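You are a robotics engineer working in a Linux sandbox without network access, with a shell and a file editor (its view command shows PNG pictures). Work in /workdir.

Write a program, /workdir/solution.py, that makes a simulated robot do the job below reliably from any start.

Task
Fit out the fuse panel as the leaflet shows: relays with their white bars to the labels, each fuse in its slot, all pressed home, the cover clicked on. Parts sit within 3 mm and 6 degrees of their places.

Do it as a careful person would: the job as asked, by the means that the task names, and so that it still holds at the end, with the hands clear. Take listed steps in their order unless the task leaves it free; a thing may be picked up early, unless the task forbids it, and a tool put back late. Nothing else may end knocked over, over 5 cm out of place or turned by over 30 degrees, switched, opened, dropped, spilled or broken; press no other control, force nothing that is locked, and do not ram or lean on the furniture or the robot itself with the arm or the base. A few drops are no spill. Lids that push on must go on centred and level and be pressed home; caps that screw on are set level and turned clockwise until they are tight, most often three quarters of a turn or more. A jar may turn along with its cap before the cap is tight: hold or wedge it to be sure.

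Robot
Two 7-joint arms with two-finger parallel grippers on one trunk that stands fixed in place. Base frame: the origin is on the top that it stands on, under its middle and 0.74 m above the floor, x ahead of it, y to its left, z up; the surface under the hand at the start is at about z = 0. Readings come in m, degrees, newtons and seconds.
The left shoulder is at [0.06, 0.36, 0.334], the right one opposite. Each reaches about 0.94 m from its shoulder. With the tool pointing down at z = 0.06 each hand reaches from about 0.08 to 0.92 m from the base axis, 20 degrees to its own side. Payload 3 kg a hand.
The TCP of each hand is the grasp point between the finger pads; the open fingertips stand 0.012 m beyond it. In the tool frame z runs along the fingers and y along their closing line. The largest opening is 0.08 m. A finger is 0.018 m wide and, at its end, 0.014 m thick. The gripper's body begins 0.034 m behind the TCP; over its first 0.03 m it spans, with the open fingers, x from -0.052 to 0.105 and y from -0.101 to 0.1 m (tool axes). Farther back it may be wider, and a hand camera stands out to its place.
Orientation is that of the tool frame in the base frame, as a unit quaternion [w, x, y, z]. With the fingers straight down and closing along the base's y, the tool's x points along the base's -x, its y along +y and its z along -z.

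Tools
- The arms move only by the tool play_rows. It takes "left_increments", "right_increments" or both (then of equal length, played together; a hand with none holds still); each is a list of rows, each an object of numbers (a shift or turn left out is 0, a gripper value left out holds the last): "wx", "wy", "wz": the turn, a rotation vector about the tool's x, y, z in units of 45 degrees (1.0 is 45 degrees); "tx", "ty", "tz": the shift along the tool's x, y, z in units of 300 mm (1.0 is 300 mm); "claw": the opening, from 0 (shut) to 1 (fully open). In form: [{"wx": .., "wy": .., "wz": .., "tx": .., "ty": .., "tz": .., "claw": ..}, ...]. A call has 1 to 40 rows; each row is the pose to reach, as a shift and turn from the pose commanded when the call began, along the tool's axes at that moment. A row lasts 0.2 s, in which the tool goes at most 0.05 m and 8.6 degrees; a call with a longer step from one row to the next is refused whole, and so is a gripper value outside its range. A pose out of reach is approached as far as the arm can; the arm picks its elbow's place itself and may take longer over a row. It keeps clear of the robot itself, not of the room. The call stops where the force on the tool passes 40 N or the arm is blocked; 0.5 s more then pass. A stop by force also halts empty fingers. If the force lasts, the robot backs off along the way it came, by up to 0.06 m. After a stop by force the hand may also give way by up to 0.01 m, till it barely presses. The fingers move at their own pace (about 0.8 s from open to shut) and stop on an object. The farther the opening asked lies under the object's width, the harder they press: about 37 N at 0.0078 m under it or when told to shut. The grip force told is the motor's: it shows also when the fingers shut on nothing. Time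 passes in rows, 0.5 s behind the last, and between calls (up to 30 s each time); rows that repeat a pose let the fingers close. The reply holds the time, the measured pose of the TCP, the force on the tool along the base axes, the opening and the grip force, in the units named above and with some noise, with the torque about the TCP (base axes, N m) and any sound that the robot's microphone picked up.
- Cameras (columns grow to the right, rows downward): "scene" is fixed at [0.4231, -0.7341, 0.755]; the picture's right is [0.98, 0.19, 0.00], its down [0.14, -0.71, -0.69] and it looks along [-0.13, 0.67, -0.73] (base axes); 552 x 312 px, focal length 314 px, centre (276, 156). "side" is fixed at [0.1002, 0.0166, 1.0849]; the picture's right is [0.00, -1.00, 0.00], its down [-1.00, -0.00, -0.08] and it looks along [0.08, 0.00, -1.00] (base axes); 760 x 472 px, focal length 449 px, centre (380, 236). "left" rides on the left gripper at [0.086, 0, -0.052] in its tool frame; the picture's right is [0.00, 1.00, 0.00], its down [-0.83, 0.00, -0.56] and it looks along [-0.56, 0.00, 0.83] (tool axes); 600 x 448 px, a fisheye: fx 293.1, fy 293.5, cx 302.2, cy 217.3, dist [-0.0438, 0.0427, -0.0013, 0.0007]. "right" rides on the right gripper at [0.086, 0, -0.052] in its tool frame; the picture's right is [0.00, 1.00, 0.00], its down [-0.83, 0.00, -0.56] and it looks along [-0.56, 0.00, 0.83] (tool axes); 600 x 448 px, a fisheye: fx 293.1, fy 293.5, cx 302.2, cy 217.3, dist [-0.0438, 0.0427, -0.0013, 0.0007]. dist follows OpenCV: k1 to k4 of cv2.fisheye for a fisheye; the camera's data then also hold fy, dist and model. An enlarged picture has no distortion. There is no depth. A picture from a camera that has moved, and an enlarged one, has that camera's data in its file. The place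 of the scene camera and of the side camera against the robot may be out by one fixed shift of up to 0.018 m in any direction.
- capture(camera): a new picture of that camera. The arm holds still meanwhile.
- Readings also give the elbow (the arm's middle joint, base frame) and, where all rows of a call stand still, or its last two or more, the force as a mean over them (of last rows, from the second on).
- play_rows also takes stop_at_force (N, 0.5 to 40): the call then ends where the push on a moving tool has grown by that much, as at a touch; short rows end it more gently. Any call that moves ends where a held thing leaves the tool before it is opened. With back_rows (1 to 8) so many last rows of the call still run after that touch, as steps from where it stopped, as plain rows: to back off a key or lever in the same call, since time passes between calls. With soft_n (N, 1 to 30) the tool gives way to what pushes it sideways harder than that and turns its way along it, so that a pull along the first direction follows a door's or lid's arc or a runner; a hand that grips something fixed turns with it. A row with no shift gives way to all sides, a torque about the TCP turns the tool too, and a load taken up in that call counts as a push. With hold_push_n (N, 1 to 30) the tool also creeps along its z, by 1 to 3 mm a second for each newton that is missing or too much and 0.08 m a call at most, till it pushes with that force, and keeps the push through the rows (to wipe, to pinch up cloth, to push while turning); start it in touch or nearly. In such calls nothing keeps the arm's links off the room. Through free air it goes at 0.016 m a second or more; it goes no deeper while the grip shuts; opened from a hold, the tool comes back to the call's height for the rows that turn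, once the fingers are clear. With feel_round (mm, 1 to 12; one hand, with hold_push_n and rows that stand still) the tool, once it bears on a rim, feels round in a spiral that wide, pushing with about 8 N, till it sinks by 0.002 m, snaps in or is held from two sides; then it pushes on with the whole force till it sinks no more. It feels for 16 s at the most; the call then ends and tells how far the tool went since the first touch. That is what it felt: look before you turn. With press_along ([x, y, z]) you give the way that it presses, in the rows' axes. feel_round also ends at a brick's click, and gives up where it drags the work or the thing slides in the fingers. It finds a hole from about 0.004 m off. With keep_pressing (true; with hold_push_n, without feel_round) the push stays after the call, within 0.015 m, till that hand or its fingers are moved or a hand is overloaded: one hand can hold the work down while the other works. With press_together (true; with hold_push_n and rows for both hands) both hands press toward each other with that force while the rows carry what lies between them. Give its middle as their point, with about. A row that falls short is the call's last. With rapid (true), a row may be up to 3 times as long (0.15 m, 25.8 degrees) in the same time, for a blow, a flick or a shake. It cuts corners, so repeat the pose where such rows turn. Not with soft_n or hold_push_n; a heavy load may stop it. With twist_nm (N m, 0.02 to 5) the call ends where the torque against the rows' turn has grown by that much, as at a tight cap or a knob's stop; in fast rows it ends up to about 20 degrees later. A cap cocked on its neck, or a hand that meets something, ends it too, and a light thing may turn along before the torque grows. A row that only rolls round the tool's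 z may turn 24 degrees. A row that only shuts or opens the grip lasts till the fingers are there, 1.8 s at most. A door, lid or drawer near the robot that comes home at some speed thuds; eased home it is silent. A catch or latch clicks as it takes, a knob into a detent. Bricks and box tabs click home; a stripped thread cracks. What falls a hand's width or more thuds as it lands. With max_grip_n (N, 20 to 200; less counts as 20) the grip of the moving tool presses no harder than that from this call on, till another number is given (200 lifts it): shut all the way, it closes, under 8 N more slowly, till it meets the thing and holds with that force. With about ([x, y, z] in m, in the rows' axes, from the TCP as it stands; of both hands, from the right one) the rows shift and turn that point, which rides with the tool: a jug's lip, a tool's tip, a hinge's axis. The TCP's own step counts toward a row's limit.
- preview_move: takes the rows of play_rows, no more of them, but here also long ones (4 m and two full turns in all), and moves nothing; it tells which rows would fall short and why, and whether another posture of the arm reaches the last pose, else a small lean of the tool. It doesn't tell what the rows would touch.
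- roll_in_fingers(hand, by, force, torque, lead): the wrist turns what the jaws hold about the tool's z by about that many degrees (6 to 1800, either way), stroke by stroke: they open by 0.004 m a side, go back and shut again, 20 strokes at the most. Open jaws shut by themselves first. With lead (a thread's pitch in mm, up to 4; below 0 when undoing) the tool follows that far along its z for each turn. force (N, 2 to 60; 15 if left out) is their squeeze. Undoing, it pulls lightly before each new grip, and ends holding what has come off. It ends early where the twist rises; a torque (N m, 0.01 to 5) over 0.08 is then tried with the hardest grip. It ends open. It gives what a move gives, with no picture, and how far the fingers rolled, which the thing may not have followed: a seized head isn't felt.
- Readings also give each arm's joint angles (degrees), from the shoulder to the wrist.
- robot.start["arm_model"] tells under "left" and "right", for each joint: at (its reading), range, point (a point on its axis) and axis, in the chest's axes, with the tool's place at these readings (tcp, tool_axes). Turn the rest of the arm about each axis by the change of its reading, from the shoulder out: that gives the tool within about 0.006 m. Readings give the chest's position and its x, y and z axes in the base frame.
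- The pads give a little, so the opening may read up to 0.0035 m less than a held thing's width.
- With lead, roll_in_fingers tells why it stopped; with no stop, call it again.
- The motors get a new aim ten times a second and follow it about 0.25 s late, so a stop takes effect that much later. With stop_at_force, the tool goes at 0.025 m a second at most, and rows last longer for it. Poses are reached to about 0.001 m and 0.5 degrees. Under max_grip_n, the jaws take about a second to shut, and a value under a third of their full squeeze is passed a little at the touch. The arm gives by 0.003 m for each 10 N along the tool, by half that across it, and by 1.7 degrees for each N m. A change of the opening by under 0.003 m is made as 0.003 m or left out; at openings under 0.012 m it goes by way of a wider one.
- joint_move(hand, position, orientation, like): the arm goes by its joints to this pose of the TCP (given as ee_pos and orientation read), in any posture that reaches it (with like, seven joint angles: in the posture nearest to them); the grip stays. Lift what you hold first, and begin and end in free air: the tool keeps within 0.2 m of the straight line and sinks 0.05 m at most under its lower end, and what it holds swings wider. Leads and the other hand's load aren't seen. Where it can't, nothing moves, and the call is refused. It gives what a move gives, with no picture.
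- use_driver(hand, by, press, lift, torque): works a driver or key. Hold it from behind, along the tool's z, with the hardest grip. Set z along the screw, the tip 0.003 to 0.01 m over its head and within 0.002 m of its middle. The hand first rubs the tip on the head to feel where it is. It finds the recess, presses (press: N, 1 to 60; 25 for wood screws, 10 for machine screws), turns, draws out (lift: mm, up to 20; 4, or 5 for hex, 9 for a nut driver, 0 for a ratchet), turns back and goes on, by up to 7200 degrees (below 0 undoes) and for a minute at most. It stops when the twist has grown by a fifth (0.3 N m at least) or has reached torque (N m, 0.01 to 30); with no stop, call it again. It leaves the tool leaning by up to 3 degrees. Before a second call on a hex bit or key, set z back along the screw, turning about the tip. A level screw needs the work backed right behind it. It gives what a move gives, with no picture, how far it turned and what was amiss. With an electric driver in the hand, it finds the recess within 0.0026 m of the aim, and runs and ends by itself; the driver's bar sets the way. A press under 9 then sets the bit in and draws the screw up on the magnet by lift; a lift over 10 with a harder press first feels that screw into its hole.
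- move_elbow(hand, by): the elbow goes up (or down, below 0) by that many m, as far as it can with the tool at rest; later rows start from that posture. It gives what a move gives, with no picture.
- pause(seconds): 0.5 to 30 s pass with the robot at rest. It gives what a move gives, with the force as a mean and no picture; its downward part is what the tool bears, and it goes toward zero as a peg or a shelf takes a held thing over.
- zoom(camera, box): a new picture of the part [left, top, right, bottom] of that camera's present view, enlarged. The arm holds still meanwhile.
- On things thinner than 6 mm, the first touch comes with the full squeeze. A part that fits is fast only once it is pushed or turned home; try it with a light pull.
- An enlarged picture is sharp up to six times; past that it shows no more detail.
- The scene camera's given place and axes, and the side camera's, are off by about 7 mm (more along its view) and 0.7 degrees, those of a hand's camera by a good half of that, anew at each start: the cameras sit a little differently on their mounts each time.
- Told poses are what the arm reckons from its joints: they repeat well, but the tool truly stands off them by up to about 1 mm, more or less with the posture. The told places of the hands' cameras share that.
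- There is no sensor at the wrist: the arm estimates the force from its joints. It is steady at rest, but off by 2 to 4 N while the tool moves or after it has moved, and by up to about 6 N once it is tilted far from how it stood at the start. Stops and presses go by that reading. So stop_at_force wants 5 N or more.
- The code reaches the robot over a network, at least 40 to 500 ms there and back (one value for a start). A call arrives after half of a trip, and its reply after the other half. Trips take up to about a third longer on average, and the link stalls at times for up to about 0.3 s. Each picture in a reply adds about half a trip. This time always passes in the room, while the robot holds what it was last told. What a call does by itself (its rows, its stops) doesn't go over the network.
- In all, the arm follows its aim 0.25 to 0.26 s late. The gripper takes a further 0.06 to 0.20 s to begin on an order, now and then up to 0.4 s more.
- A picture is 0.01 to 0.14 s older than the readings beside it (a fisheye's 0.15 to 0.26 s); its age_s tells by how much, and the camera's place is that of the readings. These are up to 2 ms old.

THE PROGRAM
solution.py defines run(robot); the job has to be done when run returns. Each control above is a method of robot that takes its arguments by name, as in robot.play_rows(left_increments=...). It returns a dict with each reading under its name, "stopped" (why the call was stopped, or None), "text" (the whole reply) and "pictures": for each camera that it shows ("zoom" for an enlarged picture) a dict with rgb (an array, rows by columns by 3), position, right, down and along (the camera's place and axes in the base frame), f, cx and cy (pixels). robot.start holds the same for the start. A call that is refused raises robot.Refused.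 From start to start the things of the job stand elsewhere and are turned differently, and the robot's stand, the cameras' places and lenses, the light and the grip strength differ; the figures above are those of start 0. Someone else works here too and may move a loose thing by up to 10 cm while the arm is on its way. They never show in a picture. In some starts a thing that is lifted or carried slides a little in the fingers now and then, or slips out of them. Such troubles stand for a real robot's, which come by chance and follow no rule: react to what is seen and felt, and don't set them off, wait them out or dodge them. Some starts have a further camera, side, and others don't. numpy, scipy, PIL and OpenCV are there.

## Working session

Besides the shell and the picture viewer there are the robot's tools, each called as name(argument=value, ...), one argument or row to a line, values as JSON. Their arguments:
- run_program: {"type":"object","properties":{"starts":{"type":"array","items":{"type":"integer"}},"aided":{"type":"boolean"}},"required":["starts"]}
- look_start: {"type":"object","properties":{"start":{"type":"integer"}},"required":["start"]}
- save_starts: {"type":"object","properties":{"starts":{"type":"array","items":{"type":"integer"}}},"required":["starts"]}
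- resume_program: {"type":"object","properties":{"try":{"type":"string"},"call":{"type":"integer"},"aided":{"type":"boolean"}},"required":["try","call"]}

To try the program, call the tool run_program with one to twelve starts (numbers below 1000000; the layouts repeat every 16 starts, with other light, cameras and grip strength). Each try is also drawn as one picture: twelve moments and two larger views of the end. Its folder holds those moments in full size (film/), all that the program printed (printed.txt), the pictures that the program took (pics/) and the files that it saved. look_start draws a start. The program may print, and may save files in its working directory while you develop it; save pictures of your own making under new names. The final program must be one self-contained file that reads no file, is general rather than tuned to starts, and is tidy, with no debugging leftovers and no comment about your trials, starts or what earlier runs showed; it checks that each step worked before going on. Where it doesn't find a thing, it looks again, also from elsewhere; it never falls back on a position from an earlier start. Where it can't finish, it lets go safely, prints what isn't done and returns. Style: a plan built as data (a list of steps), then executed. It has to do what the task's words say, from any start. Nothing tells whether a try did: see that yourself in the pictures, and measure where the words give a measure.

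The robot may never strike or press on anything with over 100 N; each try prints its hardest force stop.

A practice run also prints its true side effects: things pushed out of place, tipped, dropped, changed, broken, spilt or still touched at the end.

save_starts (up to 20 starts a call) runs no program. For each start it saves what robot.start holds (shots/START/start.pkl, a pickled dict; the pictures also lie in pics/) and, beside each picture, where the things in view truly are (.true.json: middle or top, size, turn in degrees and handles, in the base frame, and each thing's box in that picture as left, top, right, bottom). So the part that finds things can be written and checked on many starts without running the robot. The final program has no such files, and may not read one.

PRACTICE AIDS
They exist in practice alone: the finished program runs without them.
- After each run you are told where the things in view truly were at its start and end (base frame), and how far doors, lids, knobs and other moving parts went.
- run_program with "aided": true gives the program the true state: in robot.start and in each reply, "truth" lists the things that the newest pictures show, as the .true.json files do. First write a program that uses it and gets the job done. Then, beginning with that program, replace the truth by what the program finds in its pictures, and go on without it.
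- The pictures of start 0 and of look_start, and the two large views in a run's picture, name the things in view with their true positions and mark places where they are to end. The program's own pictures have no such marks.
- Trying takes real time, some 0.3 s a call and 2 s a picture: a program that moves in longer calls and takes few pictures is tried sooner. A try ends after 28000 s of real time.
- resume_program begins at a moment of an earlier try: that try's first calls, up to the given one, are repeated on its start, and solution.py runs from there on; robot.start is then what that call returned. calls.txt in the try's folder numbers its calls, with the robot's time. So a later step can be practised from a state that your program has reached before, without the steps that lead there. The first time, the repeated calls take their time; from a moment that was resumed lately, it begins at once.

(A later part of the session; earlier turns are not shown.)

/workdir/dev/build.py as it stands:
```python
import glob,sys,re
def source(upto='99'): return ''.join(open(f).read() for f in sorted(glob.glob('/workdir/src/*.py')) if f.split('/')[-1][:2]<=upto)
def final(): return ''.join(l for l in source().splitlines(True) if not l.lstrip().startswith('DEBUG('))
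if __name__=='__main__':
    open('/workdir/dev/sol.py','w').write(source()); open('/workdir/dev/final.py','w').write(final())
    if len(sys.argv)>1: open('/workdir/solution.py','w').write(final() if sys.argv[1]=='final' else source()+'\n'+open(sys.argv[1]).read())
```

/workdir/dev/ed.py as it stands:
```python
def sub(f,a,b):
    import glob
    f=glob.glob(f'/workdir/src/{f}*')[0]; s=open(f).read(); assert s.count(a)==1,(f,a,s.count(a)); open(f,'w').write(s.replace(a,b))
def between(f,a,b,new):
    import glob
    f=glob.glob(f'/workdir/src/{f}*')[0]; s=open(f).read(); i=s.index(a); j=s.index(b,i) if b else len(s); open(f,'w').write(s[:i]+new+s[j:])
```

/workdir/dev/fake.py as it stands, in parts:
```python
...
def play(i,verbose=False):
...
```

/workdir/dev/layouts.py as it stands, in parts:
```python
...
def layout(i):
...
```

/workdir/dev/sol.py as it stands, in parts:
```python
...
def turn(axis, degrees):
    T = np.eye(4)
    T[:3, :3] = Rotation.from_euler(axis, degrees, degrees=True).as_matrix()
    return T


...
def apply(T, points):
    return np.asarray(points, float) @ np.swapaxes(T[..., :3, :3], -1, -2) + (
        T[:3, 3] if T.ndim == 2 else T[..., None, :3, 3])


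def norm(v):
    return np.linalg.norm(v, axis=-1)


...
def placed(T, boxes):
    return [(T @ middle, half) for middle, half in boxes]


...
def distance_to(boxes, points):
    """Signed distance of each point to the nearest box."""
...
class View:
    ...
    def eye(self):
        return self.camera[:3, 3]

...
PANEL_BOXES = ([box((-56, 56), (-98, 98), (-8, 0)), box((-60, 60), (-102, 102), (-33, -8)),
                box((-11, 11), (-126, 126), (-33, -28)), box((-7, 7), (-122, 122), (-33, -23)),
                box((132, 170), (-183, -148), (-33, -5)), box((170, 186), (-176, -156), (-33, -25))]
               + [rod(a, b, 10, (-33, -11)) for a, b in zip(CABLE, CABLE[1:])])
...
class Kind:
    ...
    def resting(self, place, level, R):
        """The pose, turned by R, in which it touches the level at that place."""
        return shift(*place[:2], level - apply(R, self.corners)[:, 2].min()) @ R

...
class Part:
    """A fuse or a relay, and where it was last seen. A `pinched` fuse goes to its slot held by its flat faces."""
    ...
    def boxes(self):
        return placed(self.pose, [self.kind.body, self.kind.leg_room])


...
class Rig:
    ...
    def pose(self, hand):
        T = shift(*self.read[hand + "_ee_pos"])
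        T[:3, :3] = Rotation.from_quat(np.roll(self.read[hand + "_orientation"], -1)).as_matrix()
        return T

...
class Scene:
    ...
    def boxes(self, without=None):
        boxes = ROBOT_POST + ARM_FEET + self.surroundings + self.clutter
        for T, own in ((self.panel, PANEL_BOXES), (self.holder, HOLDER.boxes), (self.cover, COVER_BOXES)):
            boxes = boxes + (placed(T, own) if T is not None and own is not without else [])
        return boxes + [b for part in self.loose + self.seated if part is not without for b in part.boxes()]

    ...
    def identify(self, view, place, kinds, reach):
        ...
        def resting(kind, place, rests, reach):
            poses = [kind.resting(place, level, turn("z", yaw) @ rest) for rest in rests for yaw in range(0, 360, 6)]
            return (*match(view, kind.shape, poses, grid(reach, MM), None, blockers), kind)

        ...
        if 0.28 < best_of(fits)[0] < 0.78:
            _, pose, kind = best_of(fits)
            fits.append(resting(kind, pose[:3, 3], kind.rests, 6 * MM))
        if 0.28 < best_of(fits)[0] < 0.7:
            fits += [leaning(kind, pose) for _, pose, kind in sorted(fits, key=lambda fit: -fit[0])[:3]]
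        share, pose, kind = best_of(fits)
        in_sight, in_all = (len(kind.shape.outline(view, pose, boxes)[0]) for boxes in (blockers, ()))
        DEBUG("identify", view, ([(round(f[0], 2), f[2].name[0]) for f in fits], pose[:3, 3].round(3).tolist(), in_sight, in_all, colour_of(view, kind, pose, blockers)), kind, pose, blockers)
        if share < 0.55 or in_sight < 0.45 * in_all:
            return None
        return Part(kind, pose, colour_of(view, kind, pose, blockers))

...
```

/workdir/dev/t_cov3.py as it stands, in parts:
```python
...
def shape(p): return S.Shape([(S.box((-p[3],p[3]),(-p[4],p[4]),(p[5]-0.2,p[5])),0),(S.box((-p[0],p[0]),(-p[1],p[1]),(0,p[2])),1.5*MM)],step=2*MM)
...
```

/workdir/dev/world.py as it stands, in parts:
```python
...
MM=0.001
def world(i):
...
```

```bash
cd /workdir/dev; python3 - <<'E'
from ed import *
sub('50','''        if share < 0.55 or in_sight < 0.45 * in_all:
            return None
''','''        solids = placed(self.panel, PANEL_BOXES[:2]) + [part.boxes()[0] for part in self.seated]
        if share < 0.55 or in_sight < 0.45 * in_all or distance_to(solids, pose[:3, 3]) < kind.half.min() - 5 * MM:
            return None
''')
E
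cat world.py layouts.py; python3 - <<'E'
import numpy as np, sol as S
from world import world
from layouts import layout
allp=[];gaps=[]
for i in range(16):
    parts,fixed,full,P,H=world(i); L=layout(i)
    xy=np.array([p.pose[:2,3] for p in parts]); rel=xy-P[:2,3]; allp.append(rel)
    d=S.norm(xy[:,None]-xy[None])+np.eye(len(xy))
    g=[min(S.distance_to([b],np.r_[p,b[0][2,3]]) for b in fixed[k0:k1]) for k0,k1 in ((0,2),(2,len(S.PANEL_BOXES)),(len(S.PANEL_BOXES),len(S.PANEL_BOXES)+1),(len(fixed)-4,len(fixed)-3)) for p in xy]
    g=np.reshape(g,(4,-1)).min(1)
    c=L['cover']
    print(i,len(parts),'x',rel[:,0].min().round(2),rel[:,0].max().round(2),'y',rel[:,1].min().round(2),rel[:,1].max().round(2),'pp',d.min().round(3),'gaps',g.round(3),'foot',S.norm(xy[:,None]-S.FOOT_PLACES).min().round(3),'post',S.norm(xy).min().round(3),'cover',(np.array(c['centre'][:2])-P[:2,3]).round(2),round(c['yaw']))
E
```

```text
from data import *
from layouts import layout
MM=0.001
def world(i):
    FIX=pickle.load(open('/workdir/dev/fix.pkl','rb')); OUT=pickle.load(open('/workdir/dev/parts.pkl','rb')); L=layout(i)
    V,T=load(i); parts=[]
    for ii,k,n,sc,so,X,d,dy in OUT:
        if ii==i:
            K=S.FUSE if n=='fuse' else S.RELAY; X=X.copy(); X[:2,3]-=d[:2]/1000; yaw=S.heading(X[:3,2])
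            parts.append(S.Part(K,S.shift(X[0,3],X[1,3],K.half[1])@S.turn('z',yaw-90)@S.turn('x',-90),V[k].truth['name'].split()[0]))
    P=S.shift(L['panel'][0],L['panel'][1]-0.001,0.033); H=S.shift(*L['holder'],0.018); lt=L['leaf']; c=L['cover']
    foot=S.shift(*lt['centre'][:2])@S.turn('z',lt['yaw']+90)@S.shift(-0.0965)
    fixed=S.placed(P,S.PANEL_BOXES)+S.placed(H,S.HOLDER.boxes)+S.placed(S.shift(*c['centre'][:2],0.043)@S.turn('z',c['yaw']),S.COVER_BOXES)+S.placed(S.shift(H[0,3]-0.015,H[1,3]+0.295),S.TRAY_BOXES)+[S.box((0,120),(-220,220),(-10,305),foot@S.turn('y',27))]+S.ROBOT_POST+S.ARM_FEET
    full=[b for K,sl in((S.FUSE,S.FUSE_SLOTS),(S.RELAY,S.RELAY_SLOTS)) for s in sl for b in S.placed(P@s@S.shift(z=K.half[2]),[K.body])]
    return parts,fixed,full,P,H
if __name__=='__main__':
    import time
    for i in range(16):
        parts,fixed,full,P,H=world(i); out=[]; t0=time.time()
        for p in parts:
            oth=[b for q in parts if q is not p for b in q.boxes()]
            d=S.grasps(p,fixed+full+oth,True)
            if d and d[0].cost<1.5: continue
            f=lambda g:'%.1f'%g[0].cost if g else '--'
            a=S.grasps(p,fixed+oth,False)
            out.append(f"{p.colour[:3]}{p.kind.name[0]} d{f(d)} d0{f(S.grasps(p,fixed+oth,True))} any{f(a)} alone{f(S.grasps(p,fixed,False)) if not a or a[0].cost>1.5 else ''} full{f(S.grasps(p,fixed+full+oth,False))}")
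        print(i,len(parts),' | '.join(out),'%.1fs'%(time.time()-t0))
import json,glob,numpy as np
def layout(i):
    T={}
    for f in sorted(glob.glob(f'/workdir/shots/{i}/pics/*.true.json')):
        for t in json.load(open(f))['things']:
            T.setdefault(t['name'],{})[tuple(t['centre'])]=t
    parts=[t for n,d in T.items() if n.endswith(('fuse','relay')) for t in d.values()]
    one=lambda n:list(T[n].values())[0] if n in T else None
    H=one('wooden fuse holder'); H=np.array(H['centre'][:2]) if H else np.array({2:[0.335,0.08],7:[0.335,0.08]}[i%16])
    return dict(parts=parts,holder=H,panel=H+[-0.025,-0.249],cover=one('clear fuse panel cover'),leaf=one('fuse panel leaflet'))
def rect(c,yaw,a,b,n=12):
    u=np.array([np.cos(np.radians(yaw)),np.sin(np.radians(yaw))]); v=np.array([-u[1],u[0]]); t=np.linspace(-1,1,n)[:,None]
    return np.array(c[:2])+np.vstack([s*a/2*u+t*b/2*v for s in(-1,1)]+[s*b/2*v+t*a/2*u for s in(-1,1)])
def sd(P,c,yaw,a,b):
    u=np.array([np.cos(np.radians(yaw)),np.sin(np.radians(yaw))]); v=np.array([-u[1],u[0]]); D=P-np.array(c[:2])
    q=np.abs(np.c_[D@u,D@v])-[a/2,b/2]; return (np.linalg.norm(np.maximum(q,0),axis=1)+np.minimum(q.max(1),0)).min()
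if __name__=='__main__':
    import cv2
    im=np.full((1000,1100,3),255,np.uint8); px=lambda P:(np.c_[550-P[:,1]*1200,500-P[:,0]*1200]).astype(np.int32)
    for i in range(16):
        L=layout(i); out=[]
        for t in L['parts']:
            P=rect(t['centre'],t['yaw'],t['size'][2],t['size'][1])
            d={'panel':sd(P,L['panel'],0,0.12,0.204),'tab':sd(P,L['panel'],0,0.024,0.25),'holder':sd(P,L['holder'],0,0.186,0.176),'cable':min(sd(P,L['panel']+[0.09,-0.055],0,0.07,0.02),sd(P,L['panel']+[0.135,-0.11],0,0.035,0.13)),
               'leaf':sd(P,L['leaf']['centre'],L['leaf']['yaw'],0.42,0.193),'cover':sd(P,L['cover']['centre'],L['cover']['yaw'],0.204,0.12),'post':np.linalg.norm(P,axis=1).min()-0.05,
               'part':min(sd(P,o['centre'],o['yaw'],o['size'][2],o['size'][1]) for o in L['parts'] if o is not t)}
            s=' '.join(f'{k}{v*1000:.0f}' for k,v in d.items() if v<(0.05 if k in('leaf','post') else 0.018))
            if s: out.append(f"{t['name']}@{t['yaw']:.0f}:{s}")
            cv2.polylines(im,[px(cv2.convexHull((P-L['holder']).astype(np.float32))[:,0])],True,(0,0,255) if 'fuse' in t['name'] else (255,0,0))
        cv2.polylines(im,[px(cv2.convexHull((rect(L['cover']['centre'],L['cover']['yaw'],0.204,0.12)-L['holder']).astype(np.float32))[:,0]+[0,0.2])],True,(200,200,200))
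        print(i,len(L['parts']),'; '.join(out))
    for c,a,b in(([0,0],0.186,0.176),([-0.025,-0.249],0.12,0.204)): cv2.polylines(im,[px(cv2.convexHull(rect(c,0,a,b).astype(np.float32))[:,0])],True,(0,0,0))
    cv2.imwrite('/workdir/v/a.png',im[130:930])
0 11 x -0.15 0.2 y -0.08 0.43 pp 0.061 gaps [0.034 0.073 0.026 0.191] foot 0.183 post 0.193 cover [-0.02 -0.28] 120
1 11 x -0.27 0.19 y -0.12 0.41 pp 0.057 gaps [0.033 0.021 0.024 0.318] foot 0.168 post 0.095 cover [-0.07 -0.25] -52
2 11 x -0.17 0.21 y -0.11 0.4 pp 0.066 gaps [0.032 0.022 0.016 0.069] foot 0.148 post 0.136 cover [-0.02 -0.39] 36
3 11 x -0.18 0.21 y 0.01 0.4 pp 0.057 gaps [0.052 0.057 0.05  0.196] foot 0.262 post 0.163 cover [ 0.04 -0.29] 118
4 11 x -0.23 0.21 y -0.06 0.4 pp 0.065 gaps [0.062 0.101 0.025 0.1  ] foot 0.17 post 0.119 cover [ 0.04 -0.36] -140
5 11 x -0.23 0.18 y -0.03 0.37 pp 0.052 gaps [0.026 0.032 0.033 0.176] foot 0.182 post 0.133 cover [-0.03 -0.24] 2
6 11 x -0.21 0.19 y -0.02 0.43 pp 0.059 gaps [0.033 0.072 0.037 0.108] foot 0.176 post 0.201 cover [ 0.08 -0.31] -144
7 11 x -0.23 0.26 y 0.01 0.42 pp 0.073 gaps [0.025 0.061 0.027 0.191] foot 0.252 post 0.125 cover [-0.   -0.32] -93
8 11 x -0.16 0.16 y -0.19 0.39 pp 0.049 gaps [0.026 0.043 0.034 0.27 ] foot 0.206 post 0.156 cover [-0.13 -0.2 ] -19
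9 11 x -0.23 0.2 y -0.06 0.39 pp 0.047 gaps [0.026 0.069 0.035 0.111] foot 0.184 post 0.169 cover [ 0.02 -0.27] 21
10 11 x -0.18 0.27 y -0.06 0.39 pp 0.055 gaps [0.024 0.051 0.022 0.102] foot 0.139 post 0.132 cover [-0.06 -0.34] -58
11 11 x -0.25 0.19 y 0.02 0.42 pp 0.055 gaps [0.058 0.097 0.042 0.094] foot 0.17 post 0.134 cover [ 0.04 -0.22] -17
12 10 x -0.13 0.18 y -0.03 0.42 pp 0.072 gaps [0.066 0.095 0.033 0.046] foot 0.124 post 0.211 cover [-0.17 -0.19] 151
13 11 x -0.2 0.17 y -0.0 0.37 pp 0.057 gaps [0.042 0.054 0.018 0.153] foot 0.176 post 0.116 cover [-0.   -0.28] 133
14 11 x -0.2 0.17 y -0.07 0.43 pp 0.055 gaps [0.067 0.063 0.032 0.102] foot 0.175 post 0.157 cover [ 0.1  -0.31] -178
15 11 x -0.11 0.22 y -0.17 0.36 pp 0.067 gaps [0.033 0.029 0.022 0.083] foot 0.163 post 0.203 cover [-0.09 -0.36] 22
```

```bash
cd /workdir; python3 dev/build.py dev/dbg.py; rm -rf src_040; cp -r src src_040; cd dev; cat > shuffle.py <<'E'
import sys,pickle,numpy as np, sol as S, world as W, fake
MM=0.001
BASE=[W.world(i) for i in range(16)]
POOL=np.vstack([[p.pose[:2,3]-w[3][:2,3] for p in w[0]] for w in BASE])
LEAF=min(S.distance_to([w[1][-22]],np.r_[p.pose[:2,3],0.005]) for w in BASE for p in w[0]) if 0 else None
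def make(seed):
    r=np.random.default_rng(seed); i=seed%16; _,fixed,full,P,H=W.world(i); n=len(S.PANEL_BOXES); parts=[]
    leaf=[fixed[n+4]]; tray=[fixed[n+3]]
    gap=lambda bs,p:min(S.distance_to([b],np.r_[p,b[0][2,3]]) for b in bs)
    lmin=min(S.distance_to([w[1][n+4]],np.r_[p.pose[:2,3],0.005]) for w in BASE for p in w[0])
    for kind,colour,_ in S.FITTINGS:
        while True:
            p=P[:2,3]+POOL[r.integers(len(POOL))]+r.normal(0,0.015,2)
            if (gap(fixed[:2],p)>0.025 and gap(fixed[2:n],p)>0.022 and gap(fixed[n:n+1],p)>0.02 and gap(fixed[n+1:n+2],p)>0.045 and gap(tray,p)>0.03
                and S.distance_to(leaf,np.r_[p,0.005])>lmin and S.norm(p-S.FOOT_PLACES).min()>0.135 and S.norm(p)>0.1 and p[0]>0.03 and all(S.norm(p-q.pose[:2,3])>0.05 for q in parts)):
                q=S.Part(kind,kind.resting(np.r_[p,0],0,S.turn('z',r.uniform(0,360))@kind.rests[0]),colour)
                if S.distance_to(fixed+[b for o in parts for b in o.boxes()],S.apply(q.pose,kind.shape.points)).min()>3*MM: break
        parts.append(q)
    return parts,fixed,full,P,H
if __name__=='__main__':
    for seed in eval(sys.argv[1]):
        w=make(seed); fake.world=lambda i:w
        print('seed',seed,end=' '); fake.play(seed%16)
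E
(OMP_NUM_THREADS=1 nohup python3 shuffle.py "range(100,164)" > /tmp/shuffle.txt 2>&1 &); sleep 150; cat /tmp/shuffle.txt | cut -c1-300
```

```text
seed 100 4 RyelfR0.9 brorR0.4 grerR0.3 grerR0.4 grefR0.5 blufR2.2 yelfR0.2 RorafR1.8 orafR0.6 redfR0.4 RyelfL0.2 yelfR0.5 RgrefR0.2 grefR0.6 RblufR1.3 blufR0.2 coveR0.3@15 | calls 454 jm 167 short 0 35s
seed 101 5 RgrefL0.3 brorR0.6 RDRAgR1.5(9cm,vs4.5) grerR0.6 RgrerR0.4 grerR0.6 grefR0.4 blufR0.6 yelfR1.2 orafR0.7 RDRArL1.6(9cm,vs3.6) redfL1.6 RyelfR0.7 yelfR0.6 RgrefL0.8 grefR0.4 RblufL0.1 blufR0.7 coveL0.5@0 | calls 456 jm 154 short 0 102s
```

run_program(
  starts=[298,314,288,289,290,291,292,293,294,295,296,297],
)

```text
start 298: the program ran to its end; ended at 1379 s after 761 calls; force stops 0; side effects: none; picture: runs/040_start298/film.png
truly, at the start (base frame, m): blue fuse middle [0.105, -0.169, 0.004], turned 81.0 degrees; green fuse middle [0.347, 0.116, 0.004], turned -177.0 degrees; yellow fuse middle [0.182, -0.187, 0.004], turned 128.0 degrees; red fuse middle [0.092, 0.102, 0.004], turned -156.0 degrees; orange fuse middle [0.525, 0.091, 0.004], turned 114.0 degrees; yellow fuse middle [0.43, -0.171, 0.004], turned -34.0 degrees; blue fuse middle [0.141, -0.107, 0.004], turned -57.0 degrees; green fuse middle [0.451, -0.328, 0.004], turned 5.0 degrees; grey relay middle [0.08, -0.226, 0.014], turned -41.0 degrees; grey relay middle [0.449, 0.0, 0.014], turned 107.0 degrees; brown relay middle [0.399, 0.013, 0.014], turned -96.0 degrees; clear fuse panel cover middle [0.203, -0.605, 0.03], turned -58.0 degrees; fuse panel leaflet middle [0.605, -0.194, 0.133], turned -96.0 degrees; wooden fuse holder middle [0.285, -0.02, 0.009], turned -90.0 degrees
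truly, at the end (base frame, m): blue fuse middle [0.238, -0.327, 0.039], turned 90.0 degrees; green fuse middle [0.238, -0.213, 0.038], turned -90.0 degrees; yellow fuse middle [0.238, -0.305, 0.038], turned -90.0 degrees; red fuse middle [0.238, -0.259, 0.038], turned -90.0 degrees; orange fuse middle [0.238, -0.282, 0.038], turned 90.0 degrees; yellow fuse middle [0.238, -0.235, 0.038], turned -90.0 degrees; blue fuse middle [0.238, -0.19, 0.038], turned -90.0 degrees; green fuse middle [0.238, -0.351, 0.038], turned 90.0 degrees; grey relay middle [0.291, -0.21, 0.042], turned -90.0 degrees; grey relay middle [0.291, -0.27, 0.042], turned -90.0 degrees; brown relay middle [0.291, -0.33, 0.042], turned -90.0 degrees; clear fuse panel cover middle [0.26, -0.27, 0.055], turned 90.0 degrees; new paper filter middle [0.235, 0.7, 0.028], turned -90.0 degrees; yellow foam sleeve middle [0.225, 0.805, 0.026], turned -90.0 degrees
The panel is fitted out and closed.
real 2993

start 314: the program ran to its end; ended at 3705 s after 877 calls; force stops 0; side effects: none; picture: runs/040_start314/film.png
truly, at the start (base frame, m): blue fuse middle [0.105, -0.169, 0.004], turned 81.0 degrees; green fuse middle [0.347, 0.116, 0.004], turned -177.0 degrees; yellow fuse middle [0.182, -0.187, 0.004], turned 128.0 degrees; red fuse middle [0.092, 0.102, 0.004], turned -156.0 degrees; orange fuse middle [0.525, 0.091, 0.004], turned 114.0 degrees; yellow fuse middle [0.43, -0.171, 0.004], turned -34.0 degrees; blue fuse middle [0.141, -0.107, 0.004], turned -57.0 degrees; green fuse middle [0.451, -0.328, 0.004], turned 5.0 degrees; grey relay middle [0.08, -0.226, 0.014], turned -41.0 degrees; grey relay middle [0.449, 0.0, 0.014], turned 107.0 degrees; brown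 relay middle [0.399, 0.013, 0.014], turned -96.0 degrees; clear fuse panel cover middle [0.203, -0.605, 0.03], turned -58.0 degrees; fuse panel leaflet middle [0.605, -0.194, 0.133], turned -96.0 degrees; wooden fuse holder middle [0.285, -0.02, 0.009], turned -90.0 degrees
truly, at the end (base frame, m): blue fuse middle [0.297, -0.016, 0.022], turned 12.0 degrees; green fuse middle [0.347, 0.116, 0.004], turned -177.0 degrees; yellow fuse middle [0.182, -0.187, 0.004], turned 128.0 degrees; red fuse middle [0.092, 0.102, 0.004], turned -156.0 degrees; orange fuse middle [0.525, 0.091, 0.004], turned 114.0 degrees; yellow fuse middle [0.43, -0.171, 0.004], turned -34.0 degrees; blue fuse middle [0.141, -0.107, 0.004], turned -57.0 degrees; green fuse middle [0.451, -0.328, 0.004], turned 5.0 degrees; grey relay middle [0.291, -0.27, 0.042], turned -90.0 degrees; grey relay middle [0.62, 0.345, 0.016], turned -112.0 degrees; brown relay middle [0.291, -0.33, 0.042], turned -90.0 degrees; clear fuse panel cover middle [0.203, -0.605, 0.03], turned -58.0 degrees; red filter cover middle [0.23, 0.42, 0.052], turned -90.0 degrees; dirty paper filter middle [0.365, 0.41, 0.028], turned -90.0 degrees; fuse panel leaflet middle [0.605, -0.194, 0.133], turned -96.0 degrees; green scrap tray middle [0.27, 0.275, 0.018], turned -90.0 degrees
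fit the grey relay: the grey relay is not in the left hand
fit the grey relay: not found: grey relay
fit the grey relay: not found: grey relay
fit the grey relay: the grey relay isn't where it was
fit the grey relay: not found: grey relay
fit the grey relay: not found: grey relay
fit the grey relay: the grey relay isn't where it was
fit the grey relay: the grey relay isn't where it was
fit the grey relay: not found: grey relay
fit the grey relay: not found: grey relay
fit the grey relay: not found: grey relay
fit the grey relay: not found: grey relay
fit the grey relay: not found: grey relay
fit the grey relay: not found: grey relay
LATE
real 7008

start 288: the program ran to its end; ended at 1369 s after 636 calls; force stops 0; side effects: none; picture: runs/040_start288/film.png
truly, at the start (base frame, m): blue fuse middle [0.168, -0.083, 0.004], turned 174.0 degrees; green fuse middle [0.199, 0.115, 0.004], turned 119.0 degrees; yellow fuse middle [0.499, 0.202, 0.004], turned -14.0 degrees; red fuse middle [0.158, 0.213, 0.004], turned -62.0 degrees; orange fuse middle [0.458, -0.006, 0.004], turned 40.0 degrees; yellow fuse middle [0.451, 0.263, 0.004], turned -114.0 degrees; blue fuse middle [0.495, 0.139, 0.004], turned 134.0 degrees; green fuse middle [0.4, 0.056, 0.004], turned 0.0 degrees; grey relay middle [0.285, 0.352, 0.014], turned -101.0 degrees; grey relay middle [0.208, -0.145, 0.014], turned 11.0 degrees; brown relay middle [0.212, 0.049, 0.014], turned -169.0 degrees; clear fuse panel cover middle [0.287, -0.35, 0.03], turned 120.0 degrees; fuse panel leaflet middle [0.646, 0.052, 0.133], turned -94.0 degrees; wooden fuse holder middle [0.335, 0.18, 0.009], turned -90.0 degrees; green scrap tray middle [0.32, 0.475, 0.018], turned -90.0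 degrees
truly, at the end (base frame, m): blue fuse middle [0.288, 0.01, 0.038], turned -90.0 degrees; green fuse middle [0.288, -0.151, 0.039], turned -90.0 degrees; yellow fuse middle [0.288, -0.105, 0.038], turned -90.0 degrees; red fuse middle [0.288, -0.059, 0.039], turned -90.0 degrees; orange fuse middle [0.288, -0.082, 0.039], turned -90.0 degrees; yellow fuse middle [0.288, -0.036, 0.038], turned -90.0 degrees; blue fuse middle [0.288, -0.128, 0.039], turned -90.0 degrees; green fuse middle [0.288, -0.013, 0.038], turned -90.0 degrees; grey relay middle [0.341, -0.01, 0.042], turned -90.0 degrees; grey relay middle [0.341, -0.07, 0.042], turned -90.0 degrees; brown relay middle [0.341, -0.13, 0.042], turned -91.0 degrees; clear fuse panel cover middle [0.31, -0.07, 0.055], turned 90.0 degrees; red filter cover middle [0.28, 0.62, 0.052], turned -90.0 degrees; blue-band camshaft middle [0.276, -0.858, 0.031], turned -90.0 degrees; red-band camshaft middle [0.204, -0.858, 0.031], turned -90.0 degrees
fit the grey relay: the grey relay is not in the right hand
fit the grey relay: the grey relay isn't seen where it was left
fit the grey relay: the grey relay isn't seen where it was left
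The panel is fitted out and closed.
real 2890

start 289: the program ran to its end; ended at 1251 s after 618 calls; force stops 0; side effects: none; picture: runs/040_start289/film.png
truly, at the start (base frame, m): blue fuse middle [0.479, 0.039, 0.004], turned -153.0 degrees; green fuse middle [0.301, 0.327, 0.004], turned 46.0 degrees; yellow fuse middle [0.385, 0.071, 0.004], turned -151.0 degrees; red fuse middle [0.402, 0.341, 0.004], turned -168.0 degrees; orange fuse middle [0.05, 0.192, 0.004], turned -7.0 degrees; yellow fuse middle [0.503, 0.148, 0.004], turned 20.0 degrees; blue fuse middle [0.402, 0.018, 0.004], turned 101.0 degrees; green fuse middle [0.498, 0.278, 0.004], turned 19.0 degrees; grey relay middle [0.429, -0.035, 0.014], turned 173.0 degrees; grey relay middle [0.423, -0.196, 0.014], turned -70.0 degrees; brown relay middle [0.097, 0.026, 0.014], turned 13.0 degrees; clear fuse panel cover middle [0.238, -0.318, 0.03], turned -52.0 degrees; fuse panel leaflet middle [0.644, 0.056, 0.133], turned -90.0 degrees; wooden fuse holder middle [0.335, 0.18, 0.009], turned -90.0 degrees
truly, at the end (base frame, m): blue fuse middle [0.288, -0.127, 0.038], turned -90.0 degrees; green fuse middle [0.288, -0.15, 0.038], turned -90.0 degrees; yellow fuse middle [0.288, -0.104, 0.038], turned -90.0 degrees; red fuse middle [0.288, -0.059, 0.038], turned -90.0 degrees; orange fuse middle [0.288, -0.081, 0.038], turned -90.0 degrees; yellow fuse middle [0.288, -0.035, 0.038], turned -90.0 degrees; blue fuse middle [0.288, 0.011, 0.038], turned -90.0 degrees; green fuse middle [0.288, -0.013, 0.038], turned -90.0 degrees; grey relay middle [0.341, -0.01, 0.042], turned -90.0 degrees; grey relay middle [0.341, -0.07, 0.042], turned -90.0 degrees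; brown relay middle [0.341, -0.13, 0.042], turned -91.0 degrees; clear fuse panel cover middle [0.31, -0.07, 0.055], turned 90.0 degrees; red filter cover middle [0.28, 0.62, 0.052], turned -90.0 degrees; blue-band camshaft middle [0.276, -0.858, 0.031], turned -90.0 degrees; red-band camshaft middle [0.204, -0.858, 0.031], turned -90.0 degrees
The panel is fitted out and closed.
real 2853

start 290: the program ran to its end; ended at 1640 s after 708 calls; force stops 0; side effects: none; picture: runs/040_start290/film.png
truly, at the start (base frame, m): blue fuse middle [0.342, 0.209, 0.004], turned -171.0 degrees; green fuse middle [0.148, -0.139, 0.004], turned -132.0 degrees; yellow fuse middle [0.331, -0.031, 0.004], turned 105.0 degrees; red fuse middle [0.514, -0.077, 0.004], turned -14.0 degrees; orange fuse middle [0.189, -0.275, 0.004], turned 33.0 degrees; yellow fuse middle [0.393, -0.056, 0.004], turned -162.0 degrees; blue fuse middle [0.474, -0.174, 0.004], turned 48.0 degrees; green fuse middle [0.131, 0.004, 0.004], turned 150.0 degrees; grey relay middle [0.155, -0.206, 0.014], turned -82.0 degrees; grey relay middle [0.489, 0.113, 0.014], turned -151.0 degrees; brown relay middle [0.511, 0.235, 0.014], turned 136.0 degrees; clear fuse panel cover middle [0.294, -0.557, 0.03], turned 36.0 degrees; fuse panel leaflet middle [0.66, -0.116, 0.133], turned -93.0 degrees
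truly, at the end (base frame, m): blue fuse middle [0.288, -0.09, 0.038], turned -90.0 degrees; green fuse middle [0.288, -0.251, 0.039], turned -90.0 degrees; yellow fuse middle [0.288, -0.136, 0.038], turned -90.0 degrees; red fuse middle [0.288, -0.159, 0.038], turned -90.0 degrees; orange fuse middle [0.288, -0.182, 0.038], turned -90.0 degrees; yellow fuse middle [0.288, -0.205, 0.039], turned -90.0 degrees; blue fuse middle [0.288, -0.228, 0.038], turned -90.0 degrees; green fuse middle [0.288, -0.113, 0.038], turned -90.0 degrees; grey relay middle [0.341, -0.11, 0.042], turned -90.0 degrees; grey relay middle [0.341, -0.17, 0.042], turned -90.0 degrees; brown relay middle [0.341, -0.23, 0.042], turned -90.0 degrees; clear fuse panel cover middle [0.31, -0.17, 0.055], turned 90.0 degrees; new paper filter middle [0.285, 0.8, 0.028], turned -90.0 degrees
fit the grey relay: the grey relay is not in the left hand
fit the red fuse: the red fuse is not in the left hand
fit the red fuse: the red fuse is not in the left hand
The panel is fitted out and closed.
real 3178

start 291: the program ran to its end; ended at 1051 s after 564 calls; force stops 0; side effects: none; picture: runs/040_start291/film.png
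truly, at the start (base frame, m): blue fuse middle [0.191, -0.047, 0.004], turned -92.0 degrees; green fuse middle [0.44, -0.263, 0.004], turned 15.0 degrees; yellow fuse middle [0.486, -0.047, 0.004], turned -7.0 degrees; red fuse middle [0.307, 0.138, 0.004], turned -100.0 degrees; orange fuse middle [0.5, 0.031, 0.004], turned -179.0 degrees; yellow fuse middle [0.518, -0.156, 0.004], turned -168.0 degrees; blue fuse middle [0.199, -0.139, 0.004], turned 152.0 degrees; green fuse middle [0.452, -0.152, 0.004], turned -160.0 degrees; grey relay middle [0.135, 0.101, 0.014], turned 39.0 degrees; grey relay middle [0.489, 0.103, 0.014], turned 85.0 degrees; brown relay middle [0.44, -0.207, 0.014], turned 162.0 degrees; clear fuse panel cover middle [0.35, -0.561, 0.03], turned 118.0 degrees; fuse panel leaflet middle [0.658, -0.268, 0.133], turned -89.0 degrees; dirty paper filter middle [0.415, 0.41, 0.028], turned -90.0 degrees
truly, at the end (base frame, m): blue fuse middle [0.288, -0.19, 0.038], turned -90.0 degrees; green fuse middle [0.288, -0.35, 0.039], turned -90.0 degrees; yellow fuse middle [0.288, -0.235, 0.039], turned -90.0 degrees; red fuse middle [0.288, -0.258, 0.038], turned 90.0 degrees; orange fuse middle [0.288, -0.282, 0.039], turned -90.0 degrees; yellow fuse middle [0.288, -0.305, 0.039], turned -90.0 degrees; blue fuse middle [0.288, -0.328, 0.038], turned -90.0 degrees; green fuse middle [0.288, -0.213, 0.038], turned -90.0 degrees; grey relay middle [0.341, -0.27, 0.043], turned -90.0 degrees; grey relay middle [0.341, -0.21, 0.042], turned -91.0 degrees; brown relay middle [0.341, -0.33, 0.042], turned -90.0 degrees; clear fuse panel cover middle [0.31, -0.27, 0.055], turned -90.0 degrees; yellow foam sleeve middle [0.275, 0.805, 0.026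], turned -90.0 degrees; new paper filter middle [0.285, 0.7, 0.028], turned -90.0 degrees
fit the yellow fuse: the yellow fuse is not in the right hand
fit the red fuse: the red fuse is not in the right hand
The panel is fitted out and closed.
real 2195

start 292: the program ran to its end; ended at 1311 s after 624 calls; force stops 0; side effects: none; picture: runs/040_start292/film.png
truly, at the start (base frame, m): blue fuse middle [0.254, 0.208, 0.004], turned -148.0 degrees; green fuse middle [0.514, 0.164, 0.004], turned -112.0 degrees; yellow fuse middle [0.407, 0.203, 0.004], turned -2.0 degrees; red fuse middle [0.143, -0.078, 0.004], turned 41.0 degrees; orange fuse middle [0.327, 0.228, 0.004], turned -27.0 degrees; yellow fuse middle [0.079, -0.093, 0.004], turned -111.0 degrees; blue fuse middle [0.127, 0.065, 0.004], turned 33.0 degrees; green fuse middle [0.511, -0.041, 0.004], turned -82.0 degrees; grey relay middle [0.178, -0.235, 0.014], turned -24.0 degrees; grey relay middle [0.423, -0.039, 0.014], turned -77.0 degrees; brown relay middle [0.464, -0.115, 0.014], turned 5.0 degrees; clear fuse panel cover middle [0.351, -0.53, 0.03], turned -140.0 degrees; fuse panel leaflet middle [0.649, -0.167, 0.133], turned -92.0 degrees; green scrap tray middle [0.32, 0.375, 0.018], turned -90.0 degrees; dirty paper filter middle [0.415, 0.51, 0.028], turned -90.0 degrees; wooden fuse holder middle [0.335, 0.08, 0.009], turned -90.0 degrees
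truly, at the end (base frame, m): blue fuse middle [0.288, -0.089, 0.039], turned -90.0 degrees; green fuse middle [0.288, -0.25, 0.038], turned -90.0 degrees; yellow fuse middle [0.288, -0.135, 0.038], turned -90.0 degrees; red fuse middle [0.288, -0.159, 0.039], turned -90.0 degrees; orange fuse middle [0.288, -0.181, 0.039], turned -90.0 degrees; yellow fuse middle [0.288, -0.204, 0.039], turned -90.0 degrees; blue fuse middle [0.288, -0.227, 0.038], turned -90.0 degrees; green fuse middle [0.288, -0.112, 0.038], turned -90.0 degrees; grey relay middle [0.341, -0.11, 0.042], turned -90.0 degrees; grey relay middle [0.341, -0.17, 0.042], turned -90.0 degrees; brown relay middle [0.341, -0.23, 0.042], turned -90.0 degrees; clear fuse panel cover middle [0.31, -0.17, 0.055], turned -90.0 degrees; new paper filter middle [0.285, 0.8, 0.028], turned -90.0 degrees
fit the brown relay: the grey relay isn't seen where it was left
The panel is fitted out and closed.
real 2821

start 293: the program ran to its end; ended at 1309 s after 664 calls; force stops 0; side effects: none; picture: runs/040_start293/film.png
truly, at the start (base frame, m): blue fuse middle [0.353, 0.003, 0.004], turned -88.0 degrees; green fuse middle [0.089, 0.101, 0.004], turned -24.0 degrees; yellow fuse middle [0.213, 0.253, 0.004], turned -179.0 degrees; red fuse middle [0.397, -0.086, 0.004], turned -102.0 degrees; orange fuse middle [0.49, -0.129, 0.004], turned 6.0 degrees; yellow fuse middle [0.165, -0.151, 0.004], turned 168.0 degrees; blue fuse middle [0.49, 0.048, 0.004], turned 104.0 degrees; green fuse middle [0.488, 0.123, 0.004], turned -101.0 degrees; grey relay middle [0.402, -0.015, 0.014], turned -89.0 degrees; grey relay middle [0.177, -0.094, 0.014], turned -8.0 degrees; brown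 relay middle [0.173, -0.004, 0.014], turned 118.0 degrees; clear fuse panel cover middle [0.279, -0.355, 0.03], turned 2.0 degrees; fuse panel leaflet middle [0.652, -0.152, 0.133], turned -82.0 degrees; wooden fuse holder middle [0.335, 0.13, 0.009], turned -90.0 degrees
truly, at the end (base frame, m): blue fuse middle [0.288, -0.178, 0.038], turned -90.0 degrees; green fuse middle [0.288, -0.063, 0.038], turned -90.0 degrees; yellow fuse middle [0.288, -0.155, 0.039], turned -90.0 degrees; red fuse middle [0.288, -0.109, 0.038], turned -90.0 degrees; orange fuse middle [0.288, -0.132, 0.038], turned 90.0 degrees; yellow fuse middle [0.288, -0.086, 0.039], turned 90.0 degrees; blue fuse middle [0.288, -0.04, 0.039], turned -90.0 degrees; green fuse middle [0.288, -0.201, 0.039], turned -90.0 degrees; grey relay middle [0.341, -0.06, 0.042], turned -90.0 degrees; grey relay middle [0.341, -0.121, 0.042], turned -90.0 degrees; brown relay middle [0.341, -0.18, 0.042], turned -90.0 degrees; clear fuse panel cover middle [0.31, -0.12, 0.055], turned 90.0 degrees; red filter cover middle [0.28, 0.57, 0.052], turned -90.0 degrees; new paper filter middle [0.285, 0.85, 0.028], turned -90.0 degrees
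fit the brown relay: the brown relay is not in the right hand
fit the orange fuse: the orange fuse is not in the right hand
The panel is fitted out and closed.
real 2867

start 294: the program ran to its end; ended at 1276 s after 672 calls; force stops 0; side effects: none; picture: runs/040_start294/film.png
truly, at the start (base frame, m): blue fuse middle [0.107, -0.176, 0.004], turned -17.0 degrees; green fuse middle [0.165, -0.226, 0.004], turned -152.0 degrees; yellow fuse middle [0.399, -0.142, 0.004], turned -153.0 degrees; red fuse middle [0.488, -0.138, 0.004], turned -173.0 degrees; orange fuse middle [0.479, 0.108, 0.004], turned -160.0 degrees; yellow fuse middle [0.22, 0.162, 0.004], turned 127.0 degrees; blue fuse middle [0.314, 0.134, 0.004], turned -131.0 degrees; green fuse middle [0.505, -0.285, 0.004], turned 77.0 degrees; grey relay middle [0.421, -0.203, 0.014], turned -162.0 degrees; grey relay middle [0.484, -0.22, 0.014], turned -86.0 degrees; brown relay middle [0.484, -0.006, 0.014], turned -78.0 degrees; clear fuse panel cover middle [0.391, -0.583, 0.03], turned -144.0 degrees; fuse panel leaflet middle [0.649, -0.191, 0.133], turned -89.0 degrees; wooden fuse holder middle [0.335, -0.02, 0.009], turned -90.0 degrees
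truly, at the end (base frame, m): blue fuse middle [0.288, -0.189, 0.039], turned -90.0 degrees; green fuse middle [0.288, -0.213, 0.039], turned -90.0 degrees; yellow fuse middle [0.288, -0.235, 0.038], turned -90.0 degrees; red fuse middle [0.288, -0.258, 0.039], turned -90.0 degrees; orange fuse middle [0.288, -0.282, 0.038], turned -90.0 degrees; yellow fuse middle [0.288, -0.304, 0.038], turned -90.0 degrees; blue fuse middle [0.288, -0.327, 0.039], turned -90.0 degrees; green fuse middle [0.288, -0.35, 0.038], turned -90.0 degrees; grey relay middle [0.341, -0.27, 0.042], turned -90.0 degrees; grey relay middle [0.341, -0.21, 0.042], turned -90.0 degrees; brown relay middle [0.341, -0.33, 0.042], turned -90.0 degrees; clear fuse panel cover middle [0.31, -0.27, 0.055], turned -90.0 degrees; yellow foam sleeve middle [0.275, 0.805, 0.026], turned -90.0 degrees; new paper filter middle [0.285, 0.7, 0.028], turned -90.0 degrees
The panel is fitted out and closed.
real 2728

start 295: the program ran to its end; ended at 1382 s after 654 calls; force stops 0; side effects: none; picture: runs/040_start295/film.png
truly, at the start (base frame, m): blue fuse middle [0.426, -0.159, 0.004], turned 169.0 degrees; green fuse middle [0.503, 0.157, 0.004], turned -71.0 degrees; yellow fuse middle [0.185, 0.129, 0.004], turned 117.0 degrees; red fuse middle [0.176, -0.141, 0.004], turned 13.0 degrees; orange fuse middle [0.342, 0.254, 0.004], turned 173.0 degrees; yellow fuse middle [0.31, 0.194, 0.004], turned -7.0 degrees; blue fuse middle [0.224, -0.06, 0.004], turned -138.0 degrees; green fuse middle [0.467, -0.036, 0.004], turned 69.0 degrees; grey relay middle [0.492, 0.048, 0.014], turned 100.0 degrees; grey relay middle [0.572, 0.137, 0.014], turned 45.0 degrees;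 brown relay middle [0.088, 0.089, 0.014], turned -44.0 degrees; clear fuse panel cover middle [0.306, -0.491, 0.03], turned -93.0 degrees; fuse panel leaflet middle [0.64, -0.147, 0.133], turned -88.0 degrees; wooden fuse holder middle [0.335, 0.08, 0.009], turned -90.0 degrees
truly, at the end (base frame, m): blue fuse middle [0.288, -0.089, 0.038], turned -90.0 degrees; green fuse middle [0.288, -0.25, 0.038], turned -90.0 degrees; yellow fuse middle [0.288, -0.204, 0.038], turned -90.0 degrees; red fuse middle [0.288, -0.158, 0.038], turned -90.0 degrees; orange fuse middle [0.288, -0.182, 0.038], turned -90.0 degrees; yellow fuse middle [0.288, -0.135, 0.038], turned -90.0 degrees; blue fuse middle [0.288, -0.228, 0.038], turned -90.0 degrees; green fuse middle [0.288, -0.112, 0.038], turned -90.0 degrees; grey relay middle [0.341, -0.17, 0.042], turned -90.0 degrees; grey relay middle [0.341, -0.11, 0.042], turned -90.0 degrees; brown relay middle [0.341, -0.23, 0.042], turned -91.0 degrees; clear fuse panel cover middle [0.31, -0.17, 0.055], turned 90.0 degrees; new paper filter middle [0.285, 0.8, 0.028], turned -90.0 degrees
fit the grey relay: the grey relay is not in the left hand
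fit the yellow fuse: the yellow fuse isn't where it was
The panel is fitted out and closed.
real 2845

start 296: the program ran to its end; ended at 1294 s after 646 calls; force stops 0; side effects: none; picture: runs/040_start296/film.png
truly, at the start (base frame, m): blue fuse middle [0.381, 0.427, 0.004], turned 76.0 degrees; green fuse middle [0.262, 0.155, 0.004], turned -30.0 degrees; yellow fuse middle [0.47, 0.252, 0.004], turned -94.0 degrees; red fuse middle [0.351, -0.158, 0.004], turned -97.0 degrees; orange fuse middle [0.448, 0.053, 0.004], turned -122.0 degrees; yellow fuse middle [0.16, 0.17, 0.004], turned -148.0 degrees; blue fuse middle [0.259, 0.427, 0.004], turned 69.0 degrees; green fuse middle [0.151, -0.024, 0.004], turned 106.0 degrees; grey relay middle [0.208, 0.066, 0.014], turned 86.0 degrees; grey relay middle [0.469, 0.195, 0.014], turned -19.0 degrees; brown relay middle [0.427, 0.124, 0.014], turned -165.0 degrees; clear fuse panel cover middle [0.179, -0.175, 0.03], turned -19.0 degrees; fuse panel leaflet middle [0.647, 0.106, 0.133], turned -86.0 degrees; green scrap tray middle [0.32, 0.575, 0.018], turned -90.0 degrees; dirty paper filter middle [0.415, 0.71, 0.028], turned -90.0 degrees; red filter cover middle [0.28, 0.72, 0.052], turned -90.0 degrees
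truly, at the end (base frame, m): blue fuse middle [0.288, -0.028, 0.038], turned -90.0 degrees; green fuse middle [0.288, 0.087, 0.038], turned -90.0 degrees; yellow fuse middle [0.288, 0.064, 0.039], turned -90.0 degrees; red fuse middle [0.288, 0.041, 0.039], turned 90.0 degrees; orange fuse middle [0.288, 0.018, 0.038], turned -90.0 degrees; yellow fuse middle [0.288, -0.005, 0.038], turned -90.0 degrees; blue fuse middle [0.288, 0.11, 0.038], turned -90.0 degrees; green fuse middle [0.288, -0.051, 0.038], turned -90.0 degrees; grey relay middle [0.341, 0.09, 0.043], turned -90.0 degrees; grey relay middle [0.341, 0.03, 0.042], turned -90.0 degrees; brown relay middle [0.341, -0.03, 0.042], turned -91.0 degrees; clear fuse panel cover middle [0.31, 0.03, 0.055], turned -90.0 degrees; red filter cover middle [0.28, 0.72, 0.052], turned -90.0 degrees; blue-band camshaft middle [0.276, -0.758, 0.031], turned -90.0 degrees; red-band camshaft middle [0.204, -0.758, 0.031], turned -90.0 degrees; wooden cam rest middle [0.24, -0.75, 0.016], turned -90.0 degrees
fit the red fuse: the red fuse is not in the left hand
fit the red fuse: the red fuse is not in the right hand
The panel is fitted out and closed.
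real 2724

start 297: the program ran to its end; ended at 1183 s after 624 calls; force stops 0; side effects: none; picture: runs/040_start297/film.png
truly, at the start (base frame, m): blue fuse middle [0.404, -0.074, 0.004], turned 87.0 degrees; green fuse middle [0.44, -0.148, 0.004], turned 75.0 degrees; yellow fuse middle [0.23, -0.076, 0.004], turned -174.0 degrees; red fuse middle [0.088, 0.151, 0.004], turned -143.0 degrees; orange fuse middle [0.171, 0.219, 0.004], turned 179.0 degrees; yellow fuse middle [0.204, 0.114, 0.004], turned 113.0 degrees; blue fuse middle [0.204, -0.014, 0.004], turned -120.0 degrees; green fuse middle [0.188, -0.236, 0.004], turned -127.0 degrees; grey relay middle [0.514, 0.079, 0.014], turned -97.0 degrees; grey relay middle [0.189, -0.18, 0.014], turned 142.0 degrees; brown relay middle [0.185, 0.048, 0.014], turned -101.0 degrees; clear fuse panel cover middle [0.334, -0.441, 0.03], turned 21.0 degrees; fuse panel leaflet middle [0.632, -0.192, 0.133], turned -83.0 degrees; wooden fuse holder middle [0.335, 0.08, 0.009], turned -90.0 degrees
truly, at the end (base frame, m): blue fuse middle [0.288, -0.09, 0.039], turned -90.0 degrees; green fuse middle [0.288, -0.251, 0.038], turned -90.0 degrees; yellow fuse middle [0.288, -0.205, 0.038], turned -90.0 degrees; red fuse middle [0.288, -0.159, 0.038], turned -90.0 degrees; orange fuse middle [0.288, -0.182, 0.039], turned -90.0 degrees; yellow fuse middle [0.288, -0.136, 0.038], turned -90.0 degrees; blue fuse middle [0.288, -0.228, 0.038], turned -90.0 degrees; green fuse middle [0.288, -0.113, 0.038], turned -90.0 degrees; grey relay middle [0.341, -0.17, 0.042], turned -90.0 degrees; grey relay middle [0.341, -0.11, 0.042], turned -90.0 degrees; brown relay middle [0.341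, -0.23, 0.042], turned -90.0 degrees; clear fuse panel cover middle [0.31, -0.17, 0.055], turned 90.0 degrees; new paper filter middle [0.285, 0.8, 0.028], turned -90.0 degrees
fit the orange fuse: the orange fuse is not in the right hand
The panel is fitted out and closed.
real 2555
```

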